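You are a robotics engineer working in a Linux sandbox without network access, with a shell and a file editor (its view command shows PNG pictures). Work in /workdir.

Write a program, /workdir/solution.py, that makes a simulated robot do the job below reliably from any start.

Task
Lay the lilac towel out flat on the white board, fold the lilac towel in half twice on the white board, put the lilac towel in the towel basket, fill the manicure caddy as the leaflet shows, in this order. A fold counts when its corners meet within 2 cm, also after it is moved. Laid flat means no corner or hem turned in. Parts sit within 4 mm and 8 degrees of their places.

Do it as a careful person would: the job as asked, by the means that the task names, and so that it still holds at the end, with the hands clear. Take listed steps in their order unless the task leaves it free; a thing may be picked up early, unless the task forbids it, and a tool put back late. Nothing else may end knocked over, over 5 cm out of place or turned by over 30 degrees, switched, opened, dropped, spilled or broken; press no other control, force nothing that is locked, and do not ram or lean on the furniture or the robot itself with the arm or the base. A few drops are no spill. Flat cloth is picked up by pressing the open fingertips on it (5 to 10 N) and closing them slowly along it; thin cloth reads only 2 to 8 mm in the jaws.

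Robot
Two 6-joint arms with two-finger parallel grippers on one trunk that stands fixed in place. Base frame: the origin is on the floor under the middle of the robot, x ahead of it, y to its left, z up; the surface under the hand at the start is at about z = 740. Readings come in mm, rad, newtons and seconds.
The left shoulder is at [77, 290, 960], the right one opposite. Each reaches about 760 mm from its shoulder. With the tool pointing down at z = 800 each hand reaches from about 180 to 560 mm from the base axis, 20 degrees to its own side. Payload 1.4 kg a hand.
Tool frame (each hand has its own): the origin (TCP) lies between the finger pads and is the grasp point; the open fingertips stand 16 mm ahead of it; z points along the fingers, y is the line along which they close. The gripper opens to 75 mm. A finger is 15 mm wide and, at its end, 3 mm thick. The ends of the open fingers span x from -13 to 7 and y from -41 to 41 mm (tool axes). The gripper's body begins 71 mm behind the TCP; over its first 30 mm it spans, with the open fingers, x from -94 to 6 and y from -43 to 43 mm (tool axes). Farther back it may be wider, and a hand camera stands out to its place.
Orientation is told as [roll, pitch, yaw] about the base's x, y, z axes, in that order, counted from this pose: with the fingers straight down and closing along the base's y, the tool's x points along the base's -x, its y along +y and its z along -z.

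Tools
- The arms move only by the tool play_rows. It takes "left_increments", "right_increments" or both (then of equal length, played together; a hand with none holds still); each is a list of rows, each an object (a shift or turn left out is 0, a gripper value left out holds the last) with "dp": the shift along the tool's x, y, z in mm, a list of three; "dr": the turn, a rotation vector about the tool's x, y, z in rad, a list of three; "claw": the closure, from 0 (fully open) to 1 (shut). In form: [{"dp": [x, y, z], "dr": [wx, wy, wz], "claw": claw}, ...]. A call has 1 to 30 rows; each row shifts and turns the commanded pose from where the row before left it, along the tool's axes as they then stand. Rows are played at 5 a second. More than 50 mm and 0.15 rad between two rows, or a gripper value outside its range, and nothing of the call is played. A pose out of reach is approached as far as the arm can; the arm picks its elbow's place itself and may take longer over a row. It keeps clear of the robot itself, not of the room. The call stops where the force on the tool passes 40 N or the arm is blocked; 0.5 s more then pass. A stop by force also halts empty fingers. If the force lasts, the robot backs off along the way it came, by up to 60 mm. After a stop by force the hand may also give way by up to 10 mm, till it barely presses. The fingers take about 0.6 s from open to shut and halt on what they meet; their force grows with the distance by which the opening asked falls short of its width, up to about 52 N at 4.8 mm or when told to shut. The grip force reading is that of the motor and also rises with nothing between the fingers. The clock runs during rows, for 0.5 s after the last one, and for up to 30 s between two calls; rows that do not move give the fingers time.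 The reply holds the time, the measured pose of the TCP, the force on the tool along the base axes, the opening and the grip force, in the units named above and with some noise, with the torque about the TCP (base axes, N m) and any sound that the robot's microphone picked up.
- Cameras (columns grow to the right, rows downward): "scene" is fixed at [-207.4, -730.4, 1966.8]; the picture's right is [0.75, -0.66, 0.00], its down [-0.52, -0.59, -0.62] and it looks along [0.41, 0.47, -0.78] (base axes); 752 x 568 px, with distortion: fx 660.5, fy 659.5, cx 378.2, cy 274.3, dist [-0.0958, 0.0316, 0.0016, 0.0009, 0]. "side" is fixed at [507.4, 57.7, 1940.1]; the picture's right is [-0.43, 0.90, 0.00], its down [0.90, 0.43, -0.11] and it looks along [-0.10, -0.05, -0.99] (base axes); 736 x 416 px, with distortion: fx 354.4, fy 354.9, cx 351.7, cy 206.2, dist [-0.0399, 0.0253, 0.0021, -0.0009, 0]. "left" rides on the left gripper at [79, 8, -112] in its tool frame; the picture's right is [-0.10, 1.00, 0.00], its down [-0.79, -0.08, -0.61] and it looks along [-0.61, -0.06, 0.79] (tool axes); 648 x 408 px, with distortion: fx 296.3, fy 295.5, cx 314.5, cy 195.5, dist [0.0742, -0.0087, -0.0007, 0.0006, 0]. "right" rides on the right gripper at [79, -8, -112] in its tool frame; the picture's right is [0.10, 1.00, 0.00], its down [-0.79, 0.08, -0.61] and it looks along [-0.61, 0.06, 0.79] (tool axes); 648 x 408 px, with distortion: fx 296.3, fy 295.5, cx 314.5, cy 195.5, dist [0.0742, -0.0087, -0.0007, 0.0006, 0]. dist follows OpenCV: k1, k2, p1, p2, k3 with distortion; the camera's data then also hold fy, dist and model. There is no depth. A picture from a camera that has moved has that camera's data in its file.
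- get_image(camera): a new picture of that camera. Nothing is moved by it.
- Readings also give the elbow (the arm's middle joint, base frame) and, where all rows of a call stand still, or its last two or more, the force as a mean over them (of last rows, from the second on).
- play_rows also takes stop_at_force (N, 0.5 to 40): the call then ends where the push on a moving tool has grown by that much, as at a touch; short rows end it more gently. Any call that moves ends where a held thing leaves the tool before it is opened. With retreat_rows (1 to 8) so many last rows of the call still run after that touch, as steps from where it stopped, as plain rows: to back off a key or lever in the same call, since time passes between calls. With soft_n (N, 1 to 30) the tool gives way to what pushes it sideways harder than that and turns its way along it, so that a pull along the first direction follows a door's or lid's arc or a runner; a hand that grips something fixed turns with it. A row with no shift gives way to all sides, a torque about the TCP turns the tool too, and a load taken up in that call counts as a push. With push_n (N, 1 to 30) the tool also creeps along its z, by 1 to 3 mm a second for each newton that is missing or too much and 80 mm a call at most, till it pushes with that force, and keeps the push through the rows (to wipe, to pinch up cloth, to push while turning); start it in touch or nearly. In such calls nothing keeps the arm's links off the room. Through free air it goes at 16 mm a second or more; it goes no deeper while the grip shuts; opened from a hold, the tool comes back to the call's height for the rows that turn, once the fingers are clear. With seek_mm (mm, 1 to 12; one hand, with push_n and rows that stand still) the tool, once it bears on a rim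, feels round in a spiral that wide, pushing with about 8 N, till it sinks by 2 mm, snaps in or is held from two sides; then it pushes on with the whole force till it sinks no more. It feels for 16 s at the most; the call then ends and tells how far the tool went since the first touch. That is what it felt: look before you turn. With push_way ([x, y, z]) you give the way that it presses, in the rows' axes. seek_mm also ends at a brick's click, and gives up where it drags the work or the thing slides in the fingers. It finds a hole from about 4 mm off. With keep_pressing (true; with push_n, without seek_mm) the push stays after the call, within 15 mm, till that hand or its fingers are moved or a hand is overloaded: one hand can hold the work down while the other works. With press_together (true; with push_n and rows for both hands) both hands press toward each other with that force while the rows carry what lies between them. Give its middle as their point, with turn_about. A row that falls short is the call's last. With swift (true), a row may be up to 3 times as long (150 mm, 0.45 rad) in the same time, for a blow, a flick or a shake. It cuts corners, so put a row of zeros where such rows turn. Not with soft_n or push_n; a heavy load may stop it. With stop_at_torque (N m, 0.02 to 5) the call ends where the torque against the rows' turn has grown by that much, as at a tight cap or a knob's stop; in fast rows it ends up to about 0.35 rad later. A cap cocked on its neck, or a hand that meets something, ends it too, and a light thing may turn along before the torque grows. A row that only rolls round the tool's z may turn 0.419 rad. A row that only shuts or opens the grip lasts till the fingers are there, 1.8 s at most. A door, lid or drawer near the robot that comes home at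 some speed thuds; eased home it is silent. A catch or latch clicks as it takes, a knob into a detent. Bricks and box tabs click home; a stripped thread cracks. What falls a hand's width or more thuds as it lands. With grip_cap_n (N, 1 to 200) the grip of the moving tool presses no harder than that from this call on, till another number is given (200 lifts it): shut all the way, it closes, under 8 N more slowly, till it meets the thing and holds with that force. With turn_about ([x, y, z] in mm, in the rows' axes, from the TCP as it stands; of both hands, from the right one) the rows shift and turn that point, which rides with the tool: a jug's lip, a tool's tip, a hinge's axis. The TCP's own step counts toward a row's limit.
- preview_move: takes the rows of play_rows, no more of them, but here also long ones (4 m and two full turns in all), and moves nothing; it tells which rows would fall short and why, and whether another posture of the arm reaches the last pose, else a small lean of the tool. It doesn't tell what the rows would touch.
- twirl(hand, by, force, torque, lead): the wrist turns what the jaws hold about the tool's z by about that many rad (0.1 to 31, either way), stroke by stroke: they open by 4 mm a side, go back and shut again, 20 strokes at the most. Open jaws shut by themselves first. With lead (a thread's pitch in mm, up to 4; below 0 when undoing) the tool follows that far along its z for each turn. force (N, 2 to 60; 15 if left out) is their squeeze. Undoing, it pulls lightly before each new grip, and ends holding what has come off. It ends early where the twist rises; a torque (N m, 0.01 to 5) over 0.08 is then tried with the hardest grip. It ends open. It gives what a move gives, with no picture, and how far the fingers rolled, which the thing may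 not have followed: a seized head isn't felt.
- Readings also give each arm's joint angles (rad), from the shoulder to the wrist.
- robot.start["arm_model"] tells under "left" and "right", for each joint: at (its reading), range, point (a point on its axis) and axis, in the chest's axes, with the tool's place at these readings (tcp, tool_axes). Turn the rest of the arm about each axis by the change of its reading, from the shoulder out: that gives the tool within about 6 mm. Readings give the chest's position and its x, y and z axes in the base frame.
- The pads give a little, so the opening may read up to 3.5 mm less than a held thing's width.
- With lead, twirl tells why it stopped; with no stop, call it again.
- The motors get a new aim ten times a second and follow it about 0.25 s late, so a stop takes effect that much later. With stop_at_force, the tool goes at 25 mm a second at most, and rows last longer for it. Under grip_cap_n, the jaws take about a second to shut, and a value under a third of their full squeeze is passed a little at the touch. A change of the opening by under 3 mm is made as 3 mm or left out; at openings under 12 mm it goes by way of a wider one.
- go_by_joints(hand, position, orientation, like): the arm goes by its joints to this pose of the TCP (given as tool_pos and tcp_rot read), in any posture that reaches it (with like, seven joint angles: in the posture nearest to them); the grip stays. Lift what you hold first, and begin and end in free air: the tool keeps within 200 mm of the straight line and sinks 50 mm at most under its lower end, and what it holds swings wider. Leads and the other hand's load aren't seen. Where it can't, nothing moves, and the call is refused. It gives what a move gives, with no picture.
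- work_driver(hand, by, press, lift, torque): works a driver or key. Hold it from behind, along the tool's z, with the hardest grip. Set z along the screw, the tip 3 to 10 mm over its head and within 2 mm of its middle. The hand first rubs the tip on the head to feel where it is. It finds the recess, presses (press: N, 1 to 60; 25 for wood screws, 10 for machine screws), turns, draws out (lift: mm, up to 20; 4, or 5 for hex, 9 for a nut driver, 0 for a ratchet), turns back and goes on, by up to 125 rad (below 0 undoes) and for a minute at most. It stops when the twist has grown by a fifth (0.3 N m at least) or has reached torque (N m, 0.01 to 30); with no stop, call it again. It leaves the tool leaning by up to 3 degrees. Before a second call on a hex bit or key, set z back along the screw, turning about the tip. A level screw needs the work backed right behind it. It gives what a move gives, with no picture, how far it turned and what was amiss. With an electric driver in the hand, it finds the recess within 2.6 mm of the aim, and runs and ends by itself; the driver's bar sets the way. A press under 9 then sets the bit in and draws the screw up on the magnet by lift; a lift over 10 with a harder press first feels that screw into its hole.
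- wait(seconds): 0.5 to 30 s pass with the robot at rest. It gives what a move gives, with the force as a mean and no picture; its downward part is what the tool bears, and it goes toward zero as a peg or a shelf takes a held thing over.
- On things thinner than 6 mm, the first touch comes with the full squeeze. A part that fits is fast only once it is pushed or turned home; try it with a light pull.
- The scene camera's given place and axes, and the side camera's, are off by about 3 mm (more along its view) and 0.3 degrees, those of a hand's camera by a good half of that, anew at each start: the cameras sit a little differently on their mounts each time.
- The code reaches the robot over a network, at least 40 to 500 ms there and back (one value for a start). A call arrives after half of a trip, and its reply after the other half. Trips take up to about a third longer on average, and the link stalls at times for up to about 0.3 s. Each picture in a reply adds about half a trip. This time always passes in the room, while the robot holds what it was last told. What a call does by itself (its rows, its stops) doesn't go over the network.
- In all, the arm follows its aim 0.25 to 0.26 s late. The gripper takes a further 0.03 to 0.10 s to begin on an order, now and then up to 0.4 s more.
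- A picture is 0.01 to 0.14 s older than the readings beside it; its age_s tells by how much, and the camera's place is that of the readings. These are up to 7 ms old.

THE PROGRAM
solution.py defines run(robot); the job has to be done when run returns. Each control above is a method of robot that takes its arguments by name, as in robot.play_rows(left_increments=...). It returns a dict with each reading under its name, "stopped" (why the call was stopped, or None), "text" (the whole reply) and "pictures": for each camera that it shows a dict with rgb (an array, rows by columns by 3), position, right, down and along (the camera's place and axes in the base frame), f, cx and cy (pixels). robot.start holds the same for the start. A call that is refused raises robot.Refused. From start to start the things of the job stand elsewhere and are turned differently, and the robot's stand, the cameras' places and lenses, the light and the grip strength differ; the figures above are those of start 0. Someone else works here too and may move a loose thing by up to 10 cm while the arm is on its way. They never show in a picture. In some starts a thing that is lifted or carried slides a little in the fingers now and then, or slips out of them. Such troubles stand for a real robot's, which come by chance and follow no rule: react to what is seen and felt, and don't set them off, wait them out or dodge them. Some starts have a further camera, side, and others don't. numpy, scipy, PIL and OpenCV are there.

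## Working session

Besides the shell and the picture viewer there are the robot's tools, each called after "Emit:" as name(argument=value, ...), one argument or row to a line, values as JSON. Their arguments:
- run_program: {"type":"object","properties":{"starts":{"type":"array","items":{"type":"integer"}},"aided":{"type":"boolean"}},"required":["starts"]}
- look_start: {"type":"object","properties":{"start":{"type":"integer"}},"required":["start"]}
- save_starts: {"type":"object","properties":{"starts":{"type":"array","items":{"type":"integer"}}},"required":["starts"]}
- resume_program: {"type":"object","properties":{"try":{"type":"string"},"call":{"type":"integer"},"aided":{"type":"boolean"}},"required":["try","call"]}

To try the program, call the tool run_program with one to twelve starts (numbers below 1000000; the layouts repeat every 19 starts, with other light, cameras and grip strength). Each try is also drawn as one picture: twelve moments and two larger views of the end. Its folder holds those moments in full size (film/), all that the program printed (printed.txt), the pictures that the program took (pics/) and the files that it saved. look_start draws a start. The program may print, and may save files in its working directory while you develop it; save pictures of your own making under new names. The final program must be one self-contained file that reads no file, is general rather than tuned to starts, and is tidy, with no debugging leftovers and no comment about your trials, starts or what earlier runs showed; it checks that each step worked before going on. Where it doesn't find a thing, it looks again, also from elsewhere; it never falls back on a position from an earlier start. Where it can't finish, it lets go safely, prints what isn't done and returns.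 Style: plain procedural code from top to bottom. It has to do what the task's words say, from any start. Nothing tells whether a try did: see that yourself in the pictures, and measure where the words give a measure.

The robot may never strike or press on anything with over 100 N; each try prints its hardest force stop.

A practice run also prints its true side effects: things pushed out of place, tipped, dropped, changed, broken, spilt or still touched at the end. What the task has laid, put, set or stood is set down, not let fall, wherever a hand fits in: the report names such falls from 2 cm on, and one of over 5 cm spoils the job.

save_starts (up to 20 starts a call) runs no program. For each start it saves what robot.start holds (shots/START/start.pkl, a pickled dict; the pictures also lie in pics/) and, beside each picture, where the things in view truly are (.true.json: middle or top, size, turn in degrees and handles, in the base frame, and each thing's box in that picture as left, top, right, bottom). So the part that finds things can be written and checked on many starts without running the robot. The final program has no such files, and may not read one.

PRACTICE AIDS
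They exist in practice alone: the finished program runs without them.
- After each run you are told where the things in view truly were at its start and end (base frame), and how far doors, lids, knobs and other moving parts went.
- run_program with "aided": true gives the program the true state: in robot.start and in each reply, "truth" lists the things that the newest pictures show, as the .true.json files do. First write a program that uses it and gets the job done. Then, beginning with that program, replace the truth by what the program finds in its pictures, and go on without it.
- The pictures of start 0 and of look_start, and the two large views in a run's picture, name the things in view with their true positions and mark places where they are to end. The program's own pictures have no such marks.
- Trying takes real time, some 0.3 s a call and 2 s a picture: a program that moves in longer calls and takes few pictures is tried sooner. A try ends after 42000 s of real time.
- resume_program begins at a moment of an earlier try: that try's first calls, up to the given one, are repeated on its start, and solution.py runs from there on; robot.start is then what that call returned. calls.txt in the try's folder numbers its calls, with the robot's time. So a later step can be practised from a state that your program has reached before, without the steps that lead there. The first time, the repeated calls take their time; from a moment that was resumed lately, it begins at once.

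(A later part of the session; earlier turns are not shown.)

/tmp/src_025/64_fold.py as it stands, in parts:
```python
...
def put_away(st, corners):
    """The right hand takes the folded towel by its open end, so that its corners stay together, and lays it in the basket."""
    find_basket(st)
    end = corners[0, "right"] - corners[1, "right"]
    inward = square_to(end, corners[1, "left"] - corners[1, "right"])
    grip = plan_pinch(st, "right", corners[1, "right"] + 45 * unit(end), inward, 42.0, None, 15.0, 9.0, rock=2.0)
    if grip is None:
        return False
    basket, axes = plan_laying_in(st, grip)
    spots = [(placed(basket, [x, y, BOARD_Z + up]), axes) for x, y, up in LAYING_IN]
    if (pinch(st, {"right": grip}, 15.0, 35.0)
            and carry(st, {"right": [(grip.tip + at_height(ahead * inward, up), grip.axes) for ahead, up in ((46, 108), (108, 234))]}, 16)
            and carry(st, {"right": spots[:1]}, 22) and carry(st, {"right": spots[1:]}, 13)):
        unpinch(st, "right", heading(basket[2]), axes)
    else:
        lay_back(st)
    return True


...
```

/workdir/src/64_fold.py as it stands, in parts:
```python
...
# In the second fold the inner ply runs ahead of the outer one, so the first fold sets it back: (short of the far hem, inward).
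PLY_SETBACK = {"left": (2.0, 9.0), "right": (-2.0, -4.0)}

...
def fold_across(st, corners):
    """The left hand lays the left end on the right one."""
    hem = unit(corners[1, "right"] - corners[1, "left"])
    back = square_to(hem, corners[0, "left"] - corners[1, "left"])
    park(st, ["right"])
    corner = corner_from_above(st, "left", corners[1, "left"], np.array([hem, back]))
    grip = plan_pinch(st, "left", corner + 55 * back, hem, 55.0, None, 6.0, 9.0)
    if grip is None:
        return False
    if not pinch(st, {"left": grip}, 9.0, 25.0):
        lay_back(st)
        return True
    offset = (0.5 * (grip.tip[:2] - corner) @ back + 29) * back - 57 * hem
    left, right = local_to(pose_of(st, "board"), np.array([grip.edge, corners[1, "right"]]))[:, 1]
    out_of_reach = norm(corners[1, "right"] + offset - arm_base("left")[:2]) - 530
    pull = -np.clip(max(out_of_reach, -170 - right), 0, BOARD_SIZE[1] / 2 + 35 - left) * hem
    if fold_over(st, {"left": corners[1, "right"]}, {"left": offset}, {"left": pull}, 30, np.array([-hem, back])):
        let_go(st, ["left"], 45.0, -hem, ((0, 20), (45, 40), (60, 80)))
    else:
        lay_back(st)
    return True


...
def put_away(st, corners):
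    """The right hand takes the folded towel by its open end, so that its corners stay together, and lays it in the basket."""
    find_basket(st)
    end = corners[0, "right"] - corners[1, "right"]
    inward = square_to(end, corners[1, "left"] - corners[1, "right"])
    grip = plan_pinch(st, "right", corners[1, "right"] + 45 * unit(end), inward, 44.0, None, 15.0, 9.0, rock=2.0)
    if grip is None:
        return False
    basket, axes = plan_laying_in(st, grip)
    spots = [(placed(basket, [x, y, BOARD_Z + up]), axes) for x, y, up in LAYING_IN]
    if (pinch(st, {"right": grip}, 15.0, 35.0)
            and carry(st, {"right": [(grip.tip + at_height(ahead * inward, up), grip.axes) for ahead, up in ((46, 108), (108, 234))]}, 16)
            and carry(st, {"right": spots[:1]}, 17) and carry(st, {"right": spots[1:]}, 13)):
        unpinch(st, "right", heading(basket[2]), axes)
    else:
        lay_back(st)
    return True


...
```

```bash
cd /workdir; for k in 174 175 185; do sh dev/show.sh 028 $k | grep -E "==|survey|take_bottle|seat_bottle|release|has_slid|stopped|!!|fill_caddy" | cut -c1-130; done; cat src/80_fill.py
```

```text
== 174
survey_kit #191-199 461 ([-0.1,3.3],[1,1,0,1,0,1,1])
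take_bottle remover #199-206 481 (T,hold,50,lean 0.60 tilt 0.2,37.8,29.8)
> release_bottle remover ([-3.9,-1.3,-19.6],([2.6,-2.0,-18.0],1))
seat_bottle remover #206-215 495 (T,([1.6,-1.0,-18.0],0))
take_bottle cuticle oil #215-222 516 (T,hold,73,lean 0.60 tilt 0.2,16.5,28.9)
> release_bottle cuticle oil ([-1.7,-0.7,-21.0],([2.2,-2.2,-18.0],2))
seat_bottle cuticle oil #222-231 530 (T,([1.2,-1.2,-18.0],0))
take_bottle hand cream #231-239 550 (T,hold,45,lean 0.85 tilt 0.2,44.8,28.2)
> release_bottle hand cream ([-3.2,-0.3,-19.4],([1.9,-2.0,-18.0],1))
seat_bottle hand cream #239-248 566 (T,([0.9,-1.0,-18.0],0))
take_bottle base coat #248-254 585 (T,hold,62,lean 0.40 tilt 0.2,14.8,29.6)
> release_bottle base coat ([-2.5,-1.5,-19.6],([1.1,-1.9,-18.0],0))
seat_bottle base coat #254-263 598 (T,([1.1,-1.9,-18.0],0))
take_bottle red lacquer #263-271 618 (T,hold,62,lean 0.40 tilt 0.2,15.0,30.2)
> release_bottle red lacquer ([-0.2,-4.8,-22.7],([-1.7,0.8,-18.0],1))
seat_bottle red lacquer #271-280 633 (T,([-0.7,0.8,-18.0],0))
take_bottle plum lacquer #280-288 652 (T,hold,62,lean 0.40 tilt 0.2,15.0,29.9)
> release_bottle plum lacquer ([-1.2,-2.4,-20.8],([0.5,0.6,-18.0],1))
seat_bottle plum lacquer #288-297 667 (T,([0.5,0.6,-18.0],0))
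take_bottle top coat #297-305 686 (T,hold,62,lean 0.40 tilt 0.2,14.8,29.3)
> release_bottle top coat ([-1.6,-1.2,-19.9],([0.6,1.3,-18.0],0))
seat_bottle top coat #305-314 701 (T,([1.6,1.3,-18.0],0))
fill_caddy #191-318 461 [([1.4,-1.4,-18.0],0),([1.1,-0.7,-18.0],0),([1.9,-1.0,-18.0],0),([1.1,-0.9,-18.0],0),([0.3,0.8,-18.0],0),(
== 175
cloth stopped Late()
survey_kit #239-247 657 ([3.1,2.2],[1,1,1,2,1,1,1])
take_bottle remover #247-254 679 (T,hold,50,lean 0.20 tilt 0.2,37.8,26.6)
> release_bottle remover ([-5.8,-0.9,-19.2],([1.1,-0.4,-18.0],1))
seat_bottle remover #254-263 696 (T,([1.1,-0.4,-18.0],0))
take_bottle cuticle oil #263-270 716 (T,hold,73,lean 0.20 tilt 0.2,16.6,27.1)
> release_bottle cuticle oil ([-2.8,-0.9,-20.6],([-1.0,-1.4,-18.0],0))
seat_bottle cuticle oil #270-279 731 (T,([-0.0,-1.4,-18.0],0))
bottles stopped Late()
== 185
cloth stopped Late()
survey_kit #273-281 654 ([-2.6,3.0],[3,3,3,3,3,2,4])
take_bottle remover #281-287 674 (T,hold,50,lean 0.20 tilt 0.2,38.1,26.7)
> release_bottle remover ([-3.5,-1.0,-19.5],([2.1,-2.2,-18.0],1))
seat_bottle remover #287-296 689 (T,([2.1,-2.2,-18.0],0))
take_bottle cuticle oil #296-302 708 (T,hold,73,lean 0.20 tilt 0.2,16.6,26.2)
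> release_bottle cuticle oil ([-1.9,0.5,-20.4],([0.7,-0.6,-18.0],0))
seat_bottle cuticle oil #302-311 720 (T,([-0.3,-0.6,-18.0],0))
bottles stopped Late()
# ---------------------------------------------------------------- filling the caddy, with the left hand

BOTTLE_GRIP_N = 30.0
OVER_BOTTLES_Z = 850.0
ENTRY_TILT = 0.2


def socket_of(st, bottle, z=SOCKET_Z):
    return placed(pose_of(st, "caddy"), at_height(bottle.socket, z))


def caddy_points(st):
    return placed(pose_of(st, "caddy"), level_grid((-100, -65), (101, 66), 32, CADDY_Z + 10).reshape(-1, 3))


def fit_caddy(st, view, least=30):
    """Correct the caddy's pose and the calibration by its edges in this view; the view as corrected, or None."""
    fitted = register(st, view, "caddy", caddy_edges(st.bottles), (9, 5, 3), least)
    for bottle in st.bottles:
        if bottle.placed:
            bottle.foot = socket_of(st, bottle)
    return fitted


def survey_kit(st):
    """Find the caddy and the bottles that are not in it yet, looking from more sides until all have shown."""
    board = pose_of(st, "board")
    grid = level_grid((150, board[1] + 90), (board[0] + 300, board[1] + 760), 4.0, STANDING_Z)
    loose, views = [(bottle, bottle.foot) for bottle in st.bottles if not bottle.placed], []
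    for aside in (0, 0, 0, 90, -90, 160):
        points = placed(board, level_grid((-220, 230 + aside), (201, 561 + aside), 55, 770.0).reshape(-1, 3))
        points = np.concatenate([points] + [last + 30 * ring(6) for _, last in loose if last is not None])
        views.append(look_over(st, "left", points, views, 400.0))
        if len(views) < 3:
            continue
        note_white(st, views)
        tinted = [tints(st, view) for view in views]
        sure, pose = find_caddy(st, views, tinted, grid, np.radians(np.arange(0, 360, 3)))
        if sure < 0.25:
            continue
        set_pose(st, "caddy", pose, 4.0)
        for bottle in st.bottles:
            bottle.foot = socket_of(st, bottle) if bottle.placed else None
        for bottle, last in sorted(loose, key=lambda item: item[0].tint == "white"):
            sure, foot = find_bottle(st, views, tinted, bottle, grid[grid[:, 0, 0] < board[0] + 190], last)
            bottle.foot = foot if sure > 0.03 * (7 - len(views)) else None
        if all(bottle.foot is not None for bottle in st.bottles):
            break
    if all(bottle.foot is None for bottle in st.bottles):
        raise GiveUp("neither the caddy nor its bottles are to be seen")
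    fit_caddy(st, without(look_over(st, "left", caddy_points(st), [], 260.0), st.bottles))


def bottle_blocks(st, bottle):
    """What the hand has to keep clear of while it handles this bottle; the leaflet leans back behind them all."""
    things = [block(pose_of(st, "caddy"), CADDY_SIZE, CADDY_Z - 6)]
    for other in others_than(st, bottle):
        things += [block([*other.foot[:2], 0], (0, 0), other.foot[2] + top, radius) for radius, _, top in other.tiers]
    board = pose_of(st, "board")
    return things + [block([*placed(board, [x + 200, 270, 0])[:2], board[2]], (400, 640), top)
                     for x, top in ((235, 800), (265, 900), (295, 1010))]


def grip_costs(st, bottle, foot, hold, width, axes, shifts):
    """What speaks against each of these axes for holding the bottle at foot, with the hand also at these shifts."""
    things, cost = bottle_blocks(st, bottle), 0.0
    place = np.broadcast_to(foot + hold * UP, axes.shape[:-1])
    for shift in shifts:
        room, gap = reachable(st, "left", place + shift, axes), clearance(place + shift, axes, width, things)
        cost = np.maximum(cost, np.where((room > 0.06) & (gap > 3), 3 * np.maximum(0.3 - room, 0) + np.maximum(16 - gap, 0) / 12, np.inf))
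    sight = np.linspace(place + 25 * UP + axes @ st.camera["left"].place, np.broadcast_to(foot + 10 * UP, place.shape), 12, axis=-2)
    hidden = ~past_shelf(sight[..., 0, :], foot)
    for thing in things[1:]:
        hidden |= gap_to(thing, sight, 6.0) < 0
    return cost + 0.4 * hidden


def plan_grip(st, bottle, goal, tilts):
    """How to take the bottle and to bring it to goal with one lean of the hand and one of these tilts; or None."""
    lean, yaw = np.meshgrid(np.arange(-6, 20) * 0.05, np.arange(-24, 25) * 0.1, indexing="ij")
    best = (np.inf, None)
    for rank, hold in enumerate(bottle.holds):
        thick = 2 * (bottle.cap if hold > bottle.neck else bottle.radius)
        wide, narrow = min(thick + 22, 70.0), thick + 14
        take, put = [tool_axes(yaw + azimuth("left", foot), lean) for foot in (bottle.foot, goal)]
        taking = 0.25 * np.abs(yaw) + grip_costs(st, bottle, bottle.foot, hold, wide, take, (0.0, 60 * UP, 15 * UP - 35 * take[..., 2]))
        standing = 0.25 * np.abs(yaw) + grip_costs(st, bottle, goal, hold, narrow, put, (0.0, 60 * UP))
        for tilt in tilts:
            top = (20 * UP - hold * tilt * heading(yaw + azimuth("left", goal)) @ np.eye(3)[:2],)
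            putting = standing + 0.5 * grip_costs(st, bottle, goal, hold, thick, tool_axes(yaw + azimuth("left", goal), lean + tilt), top)
            total = taking.min(1) + putting.min(1) + np.abs(lean[:, 0] - 0.2) + rank + 0.15 * (tilt < 0)
            row = total.argmin()
            plan = SimpleNamespace(hold=hold, thick=thick, wide=wide, narrow=narrow, tilt=tilt,
                                   take=take[row, taking[row].argmin()], put=put[row, putting[row].argmin()])
            best = min(best, (total[row], plan), key=lambda item: item[0])
    return best[1]


def overhead(st, bottle, plan, place, axes):
    """The pose above this one from which the hand, even with the bottle, passes over all the others."""
    tip = at_height(place, OVER_BOTTLES_Z + plan.hold) + axes @ FINGERTIP
    return leaning(st, "left", tip, axes, bottle_blocks(st, bottle), plan.wide)


def swing_over(st, plan, pose, width=None):
    roof = block([0, 0, 0], (3000, 3000), OVER_BOTTLES_Z + plan.hold - 30)
    return swing_to(st, {"left": pose}, [roof], width and {"left": width}, 35.0)


def holding(st, plan):
    return abs(st.reply["left_grip_width"] - plan.thick) < 4.5


def held_pose(st, plan):
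    """The foot and the axis of the bottle in the hand."""
    place, axes = pose_now(st, "left")
    return place + axes @ plan.foot, axes @ plan.axis


def has_slid(st, bottle, plan, view):
    """Whether the bottle shows well below where it was taken between the fingers; if so, the hold is noted anew."""
    foot, axis = view.tool + view.tool_axes @ plan.foot, view.tool_axes @ plan.axis
    view, slides = without(view, others_than(st, bottle), foot), np.arange(0, 25, 4)
    fits = np.array([fit_bottle([view], bottle, foot - slide * axis, axis, np.eye(6)[:3], (4, 2.5))[2] for slide in slides])
    slid = fits.max() > max(fits[:3].max() + 0.2, 0.6)
    plan.foot = plan.foot - slid * slides[fits.argmax()] * plan.axis
    return slid


def take_bottle(st, bottle, plan, trusting):
    """Pick the bottle up; False if it was not where it had been seen, or did not come along."""
    axes = plan.take
    ready = bottle.foot + (plan.hold + 15) * UP - 35 * axes[:, 2]
    swing_over(st, plan, overhead(st, bottle, plan, ready, axes), plan.wide)
    go(st, {"left": [(ready + 15 * UP, axes), (ready, axes)]}, 22)
    view = look_at_board(st, "left")
    clear = without(view, others_than(st, bottle), bottle.foot)
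    near = level_grid(bottle.foot[:2] - 6, bottle.foot[:2] + 7, 3.0, STANDING_Z)
    foot, _, fit = fit_bottle([clear], bottle, bottle.foot, UP, np.diag([2.5, 2.5, 1.5, 0, 0, 0])[:3], (10, 5, 2.5))
    if fit > 0.45 and bottle_likeness([clear], [tints(st, view)], bottle, near).max() > 0.25:
        bottle.foot = foot
    elif not trusting:
        go(st, {"left": [overhead(st, bottle, plan, ready, axes)]}, 25)
        return False
    place = bottle.foot + plan.hold * UP
    go(st, {"left": [(place, axes)]}, 12)
    settle(st, {"left": (place, axes)}, 2.5, 2)
    play(st, {"left": np.tile(st.aim["left"], (6, 1))}, {"left": 0.0}, grip_cap_n=BOTTLE_GRIP_N)
    now, now_axes = pose_now(st, "left")
    plan.foot, plan.axis = (bottle.foot - now) @ now_axes, UP @ now_axes
    plan.foot[1] = plan.axis[1] = 0.0
    st.in_hand = bottle, plan
    if holding(st, plan):
        go(st, {"left": [(place + 45 * UP, axes), overhead(st, bottle, plan, place, axes)]}, 18)
    if not holding(st, plan):
        release_bottle(st, bottle, plan)
        return False
    return True


def release_bottle(st, bottle, plan):
    set_jaws(st, {"left": plan.narrow}, 3)
    st.in_hand = None
    place, axes = pose_now(st, "left")
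    above = overhead(st, bottle, plan, place, axes)
    go(st, {"left": [(place + min(45, max(above[0][2] - place[2], 0)) * UP, axes), above]}, 18)


def carrying_pose(plan, foot, tilt=0.0):
    """The hand's pose that has the bottle's foot here and the bottle upright, or tilted back by so much."""
    axes = rot_of(np.cross(plan.put @ plan.axis, UP) - tilt * plan.put[:, 1]) @ plan.put
    return foot - axes @ plan.foot, axes


def stand_bottle(st, bottle, plan, spot):
    """Stand the bottle on a free spot."""
    swing_over(st, plan, overhead(st, bottle, plan, *carrying_pose(plan, spot)))
    if holding(st, plan):
        has_slid(st, bottle, plan, look(st, "left"))
        go(st, {"left": [carrying_pose(plan, spot + 15 * UP)]}, 18)
        go(st, {"left": [carrying_pose(plan, spot - 5 * UP)]}, 5)
    bottle.foot = at_height(held_pose(st, plan)[0], spot[2])
    release_bottle(st, bottle, plan)


def follow_caddy(st, bottle, plan, view, least):
    """Correct the caddy's pose by a view past the held bottle; False if the caddy is not where it was."""
    clear = without(view, others_than(st, bottle))
    hide_bottle(clear, bottle, *held_pose(st, plan))
    found = fit_caddy(st, clear, least) is not None
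    tinted = [tints(st, view)]
    likes = [bottle_likeness([view], tinted, other, other.foot) if other.placed
             else socket_likeness([clear], tinted, other, socket_of(st, other)) for other in st.bottles]
    return found or np.sort(likes)[-2] > 0.4


def seat_bottle(st, bottle, plan):
    """Bring the bottle into its socket and let go; False if it is not in there.

    The socket is hardly wider than the bottle. Tilted, the foot's low side dips in from some millimetres off;
    slid against the socket's wall and raised upright, the bottle follows.
    """
    ahead = unit(np.cross(plan.put[:, 1], UP))
    for aside in (0.0, 0.0, 2.5, -2.5):
        def entry(toward, up, share):
            foot = socket_of(st, bottle, CADDY_Z + up) - toward * np.sign(plan.tilt) * ahead + aside * plan.put[:, 1]
            return carrying_pose(plan, foot, share * plan.tilt)

        place, axes = carrying_pose(plan, socket_of(st, bottle, OVER_BOTTLES_Z))
        eye = place + axes @ st.camera["left"].place
        back = (eye[2] - CADDY_Z) * np.tan(np.arccos(-axes[2, 2]) + 0.28) - (place - eye) @ ahead
        swing_over(st, plan, overhead(st, bottle, plan, place - np.clip(back, 0, 130) * ahead, axes))
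        loosen(st, "caddy", 2.0)
        view = look(st, "left")
        if not holding(st, plan) or has_slid(st, bottle, plan, view) or not follow_caddy(st, bottle, plan, view, 30):
            return False
        above = overhead(st, bottle, plan, *entry(0, 0, 0))
        go(st, {"left": [above, entry(0, 45, 0), entry(-5, 9 + bottle.radius * ENTRY_TILT, 1)]}, 16)
        follow_caddy(st, bottle, plan, look(st, "left"), 18)
        settle(st, {"left": entry(-5, 6 + bottle.radius * ENTRY_TILT, 1)}, 2.5, 1)
        go(st, {"left": [entry(-4, -5, 1), entry(8, -7, 1), entry(5, -11, 0.3)]}, 4)
        if holding(st, plan) and held_pose(st, plan)[0][2] < CADDY_Z - 5:
            go(st, {"left": [entry(1, SOCKET_Z - CADDY_Z - 7, 0)]}, 5)
            if held_pose(st, plan)[0][2] < SOCKET_Z + 8:
                release_bottle(st, bottle, plan)
                bottle.placed, bottle.foot = True, socket_of(st, bottle)
                return True
        go(st, {"left": [carrying_pose(plan, at_height(held_pose(st, plan)[0], CADDY_Z + 25)), above]}, 16)
    return False


def in_socket(st, bottle, views):
    """Whether these views show the bottle upright and down in its socket."""
    socket = socket_of(st, bottle)
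    clear = [without(view, others_than(st, bottle), socket) for view in views]
    foot, axis, fit = fit_bottle(clear, bottle, socket, UP, np.diag([2.0, 2.0, 5.0, 0.04, 0.04, 0])[:5], lowest=CADDY_Z + 1)
    like = bottle_likeness(clear, [tints(st, view) for view in views], bottle, foot)
    return fit > 0.4 and like > 0.15 and norm((foot - socket)[:2]) < 4 and abs(foot[2] - SOCKET_Z) < 6 and axis[2] > 0.99


def free_spot(st, bottle):
    """A place on the empty board where the bottle can stand for a new grip."""
    spots = placed(pose_of(st, "board"), level_grid((-130, 0), (131, 151), 25, BOARD_Z).reshape(-1, 3))
    crowded = sum(norm(spots - other.foot) < 90 for other in others_than(st, bottle))
    return spots[(np.abs(norm((spots - arm_base("left"))[:, :2]) - 400) - 0.3 * spots[:, 1] + 500 * crowded).argmin()]


def move_bottle(st, bottle, trusting):
    """Take the bottle to its socket, else to where it can be gripped anew; True if it is in the socket."""
    spot = free_spot(st, bottle)
    plan = plan_grip(st, bottle, socket_of(st, bottle), (ENTRY_TILT, -ENTRY_TILT))
    direct, plan = plan is not None, plan or plan_grip(st, bottle, spot, (0.0,))
    if plan is None or not take_bottle(st, bottle, plan, trusting):
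        return False
    if direct:
        if seat_bottle(st, bottle, plan):
            return True
        spot, plan.put = bottle.foot, plan.take
    stand_bottle(st, bottle, plan, spot)
    return False


def fill_socket(st, bottle):
    """Bring a bottle into its socket. Found twice at one place, it is taken there even if the close look doubts it."""
    trusting = False
    for _ in range(7):
        stood = bottle.foot
        if stood is not None and move_bottle(st, bottle, trusting):
            return
        survey_kit(st)
        trusting = stood is not None and bottle.foot is not None and norm(bottle.foot - stood) < 6
    raise GiveUp(f"the {bottle.name} " + ("is not seen standing anywhere" if bottle.foot is None else "does not get into its socket"))


def fill_caddy(st):
    survey_kit(st)
    for _ in range(3):
        for bottle in st.bottles:
            if not bottle.placed:
                fill_socket(st, bottle)
        views = []
        while len(views) < 4:
            view = look_over(st, "left", caddy_points(st), views, 260.0)
            loosen(st, "caddy", 1.5)
            fit_caddy(st, without(view, st.bottles))
            views.append(seat_camera(st, view))
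            wrong = [bottle for bottle in st.bottles if not in_socket(st, bottle, views)]
            if len(views) > 1 and not wrong:
                return
        for bottle in wrong:
            bottle.placed = False
        survey_kit(st)
    raise GiveUp("not all bottles are seen in their sockets")
```

```bash
cd /workdir; rm -rf /tmp/src_028; cp -r src /tmp/src_028
python3 - <<'E'
p='/workdir/src/64_fold.py'; s=open(p).read()
s=s.replace('"left": (2.0, 9.0)','"left": (0.0, 8.0)').replace('@ back + 29) * back - 57 * hem','@ back + 27) * back - 56 * hem').replace('inward, 44.0, None, 15.0','inward, 42.0, None, 15.0')
open(p,'w').write(s)
E
diff /tmp/src_028/64_fold.py src/64_fold.py; python3 dev/build.py -; python3 -m py_compile solution.py; wc -l solution.py; cp solution.py dev/sol_029.py; rm -rf /tmp/src_029; cp -r src /tmp/src_029; cat src/90_run.py; df -h /workdir | tail -1
```

```text
4c4
< PLY_SETBACK = {"left": (2.0, 9.0), "right": (-2.0, -4.0)}
---
> PLY_SETBACK = {"left": (0.0, 8.0), "right": (-2.0, -4.0)}
89c89
<     offset = (0.5 * (grip.tip[:2] - corner) @ back + 29) * back - 57 * hem
---
>     offset = (0.5 * (grip.tip[:2] - corner) @ back + 27) * back - 56 * hem
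149c149
<     grip = plan_pinch(st, "right", corners[1, "right"] + 45 * unit(end), inward, 44.0, None, 15.0, 9.0, rock=2.0)
---
>     grip = plan_pinch(st, "right", corners[1, "right"] + 45 * unit(end), inward, 42.0, None, 15.0, 9.0, rock=2.0)
2143 solution.py
# ---------------------------------------------------------------- the job

def start_state(robot):
    start = robot.start
    st = SimpleNamespace(robot=robot, reply=start, camera={}, aim={}, seen_at={}, adrift={hand: False for hand in HANDS})
    st.bottles, st.in_hand, st.white = leaflet_order(), None, USUAL_WHITE
    st.grips, st.hints, st.missed, st.random = {}, [], np.zeros(2), np.random.default_rng(0)
    st.rounds, st.stale, st.widest, st.basket = 0, 0, 0.0, None
    st.belief = np.zeros(52)
    st.doubt = np.diag(np.r_[ARM_SIGMA, ARM_SIGMA, [100.0, 100.0, 1.0] * 2] ** 2)
    for hand in HANDS:
        place, axes = read_pose(start, hand)
        view = raw_view(hand, start["pictures"][hand] if hand in start.get("pictures", {})
                        else robot.get_image(camera=hand)["pictures"][hand])
        view.place, view.axes = axes.T @ (view.place - place), axes.T @ view.axes
        st.camera[hand] = view
        st.aim[hand] = st.seen_at[hand] = joints_for(hand, place, axes)
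    return st


def let_go_safely(st):
    """Put down whatever the hands hold and take them out of the way."""
    try:
        set_down(st)
        if st.in_hand is not None:
            bottle, plan = st.in_hand
            plan.put = plan.take
            stand_bottle(st, bottle, plan, bottle.foot)
        park(st, HANDS)
    except (GiveUp, st.robot.Refused) as trouble:
        print("The hands could not be cleared:", trouble)


def run(robot):
    st = start_state(robot)
    undone = ["flatten, fold and put away the towel", "fill the manicure caddy"]
    try:
        locate_board(st, [make_view(st, name, picture) for name, picture in robot.start["pictures"].items()])
        for step in (tend_towel, fill_caddy):
            step(st)
            park(st, HANDS)
            undone.pop(0)
        print("The towel lies folded in its basket and the caddy is filled.")
    except (GiveUp, robot.Refused) as trouble:
        print(f"Stopped: {trouble}. Not done: {'; '.join(undone)}.")
        let_go_safely(st)
/dev/vda        252G  5.8G   76G   8% /
```

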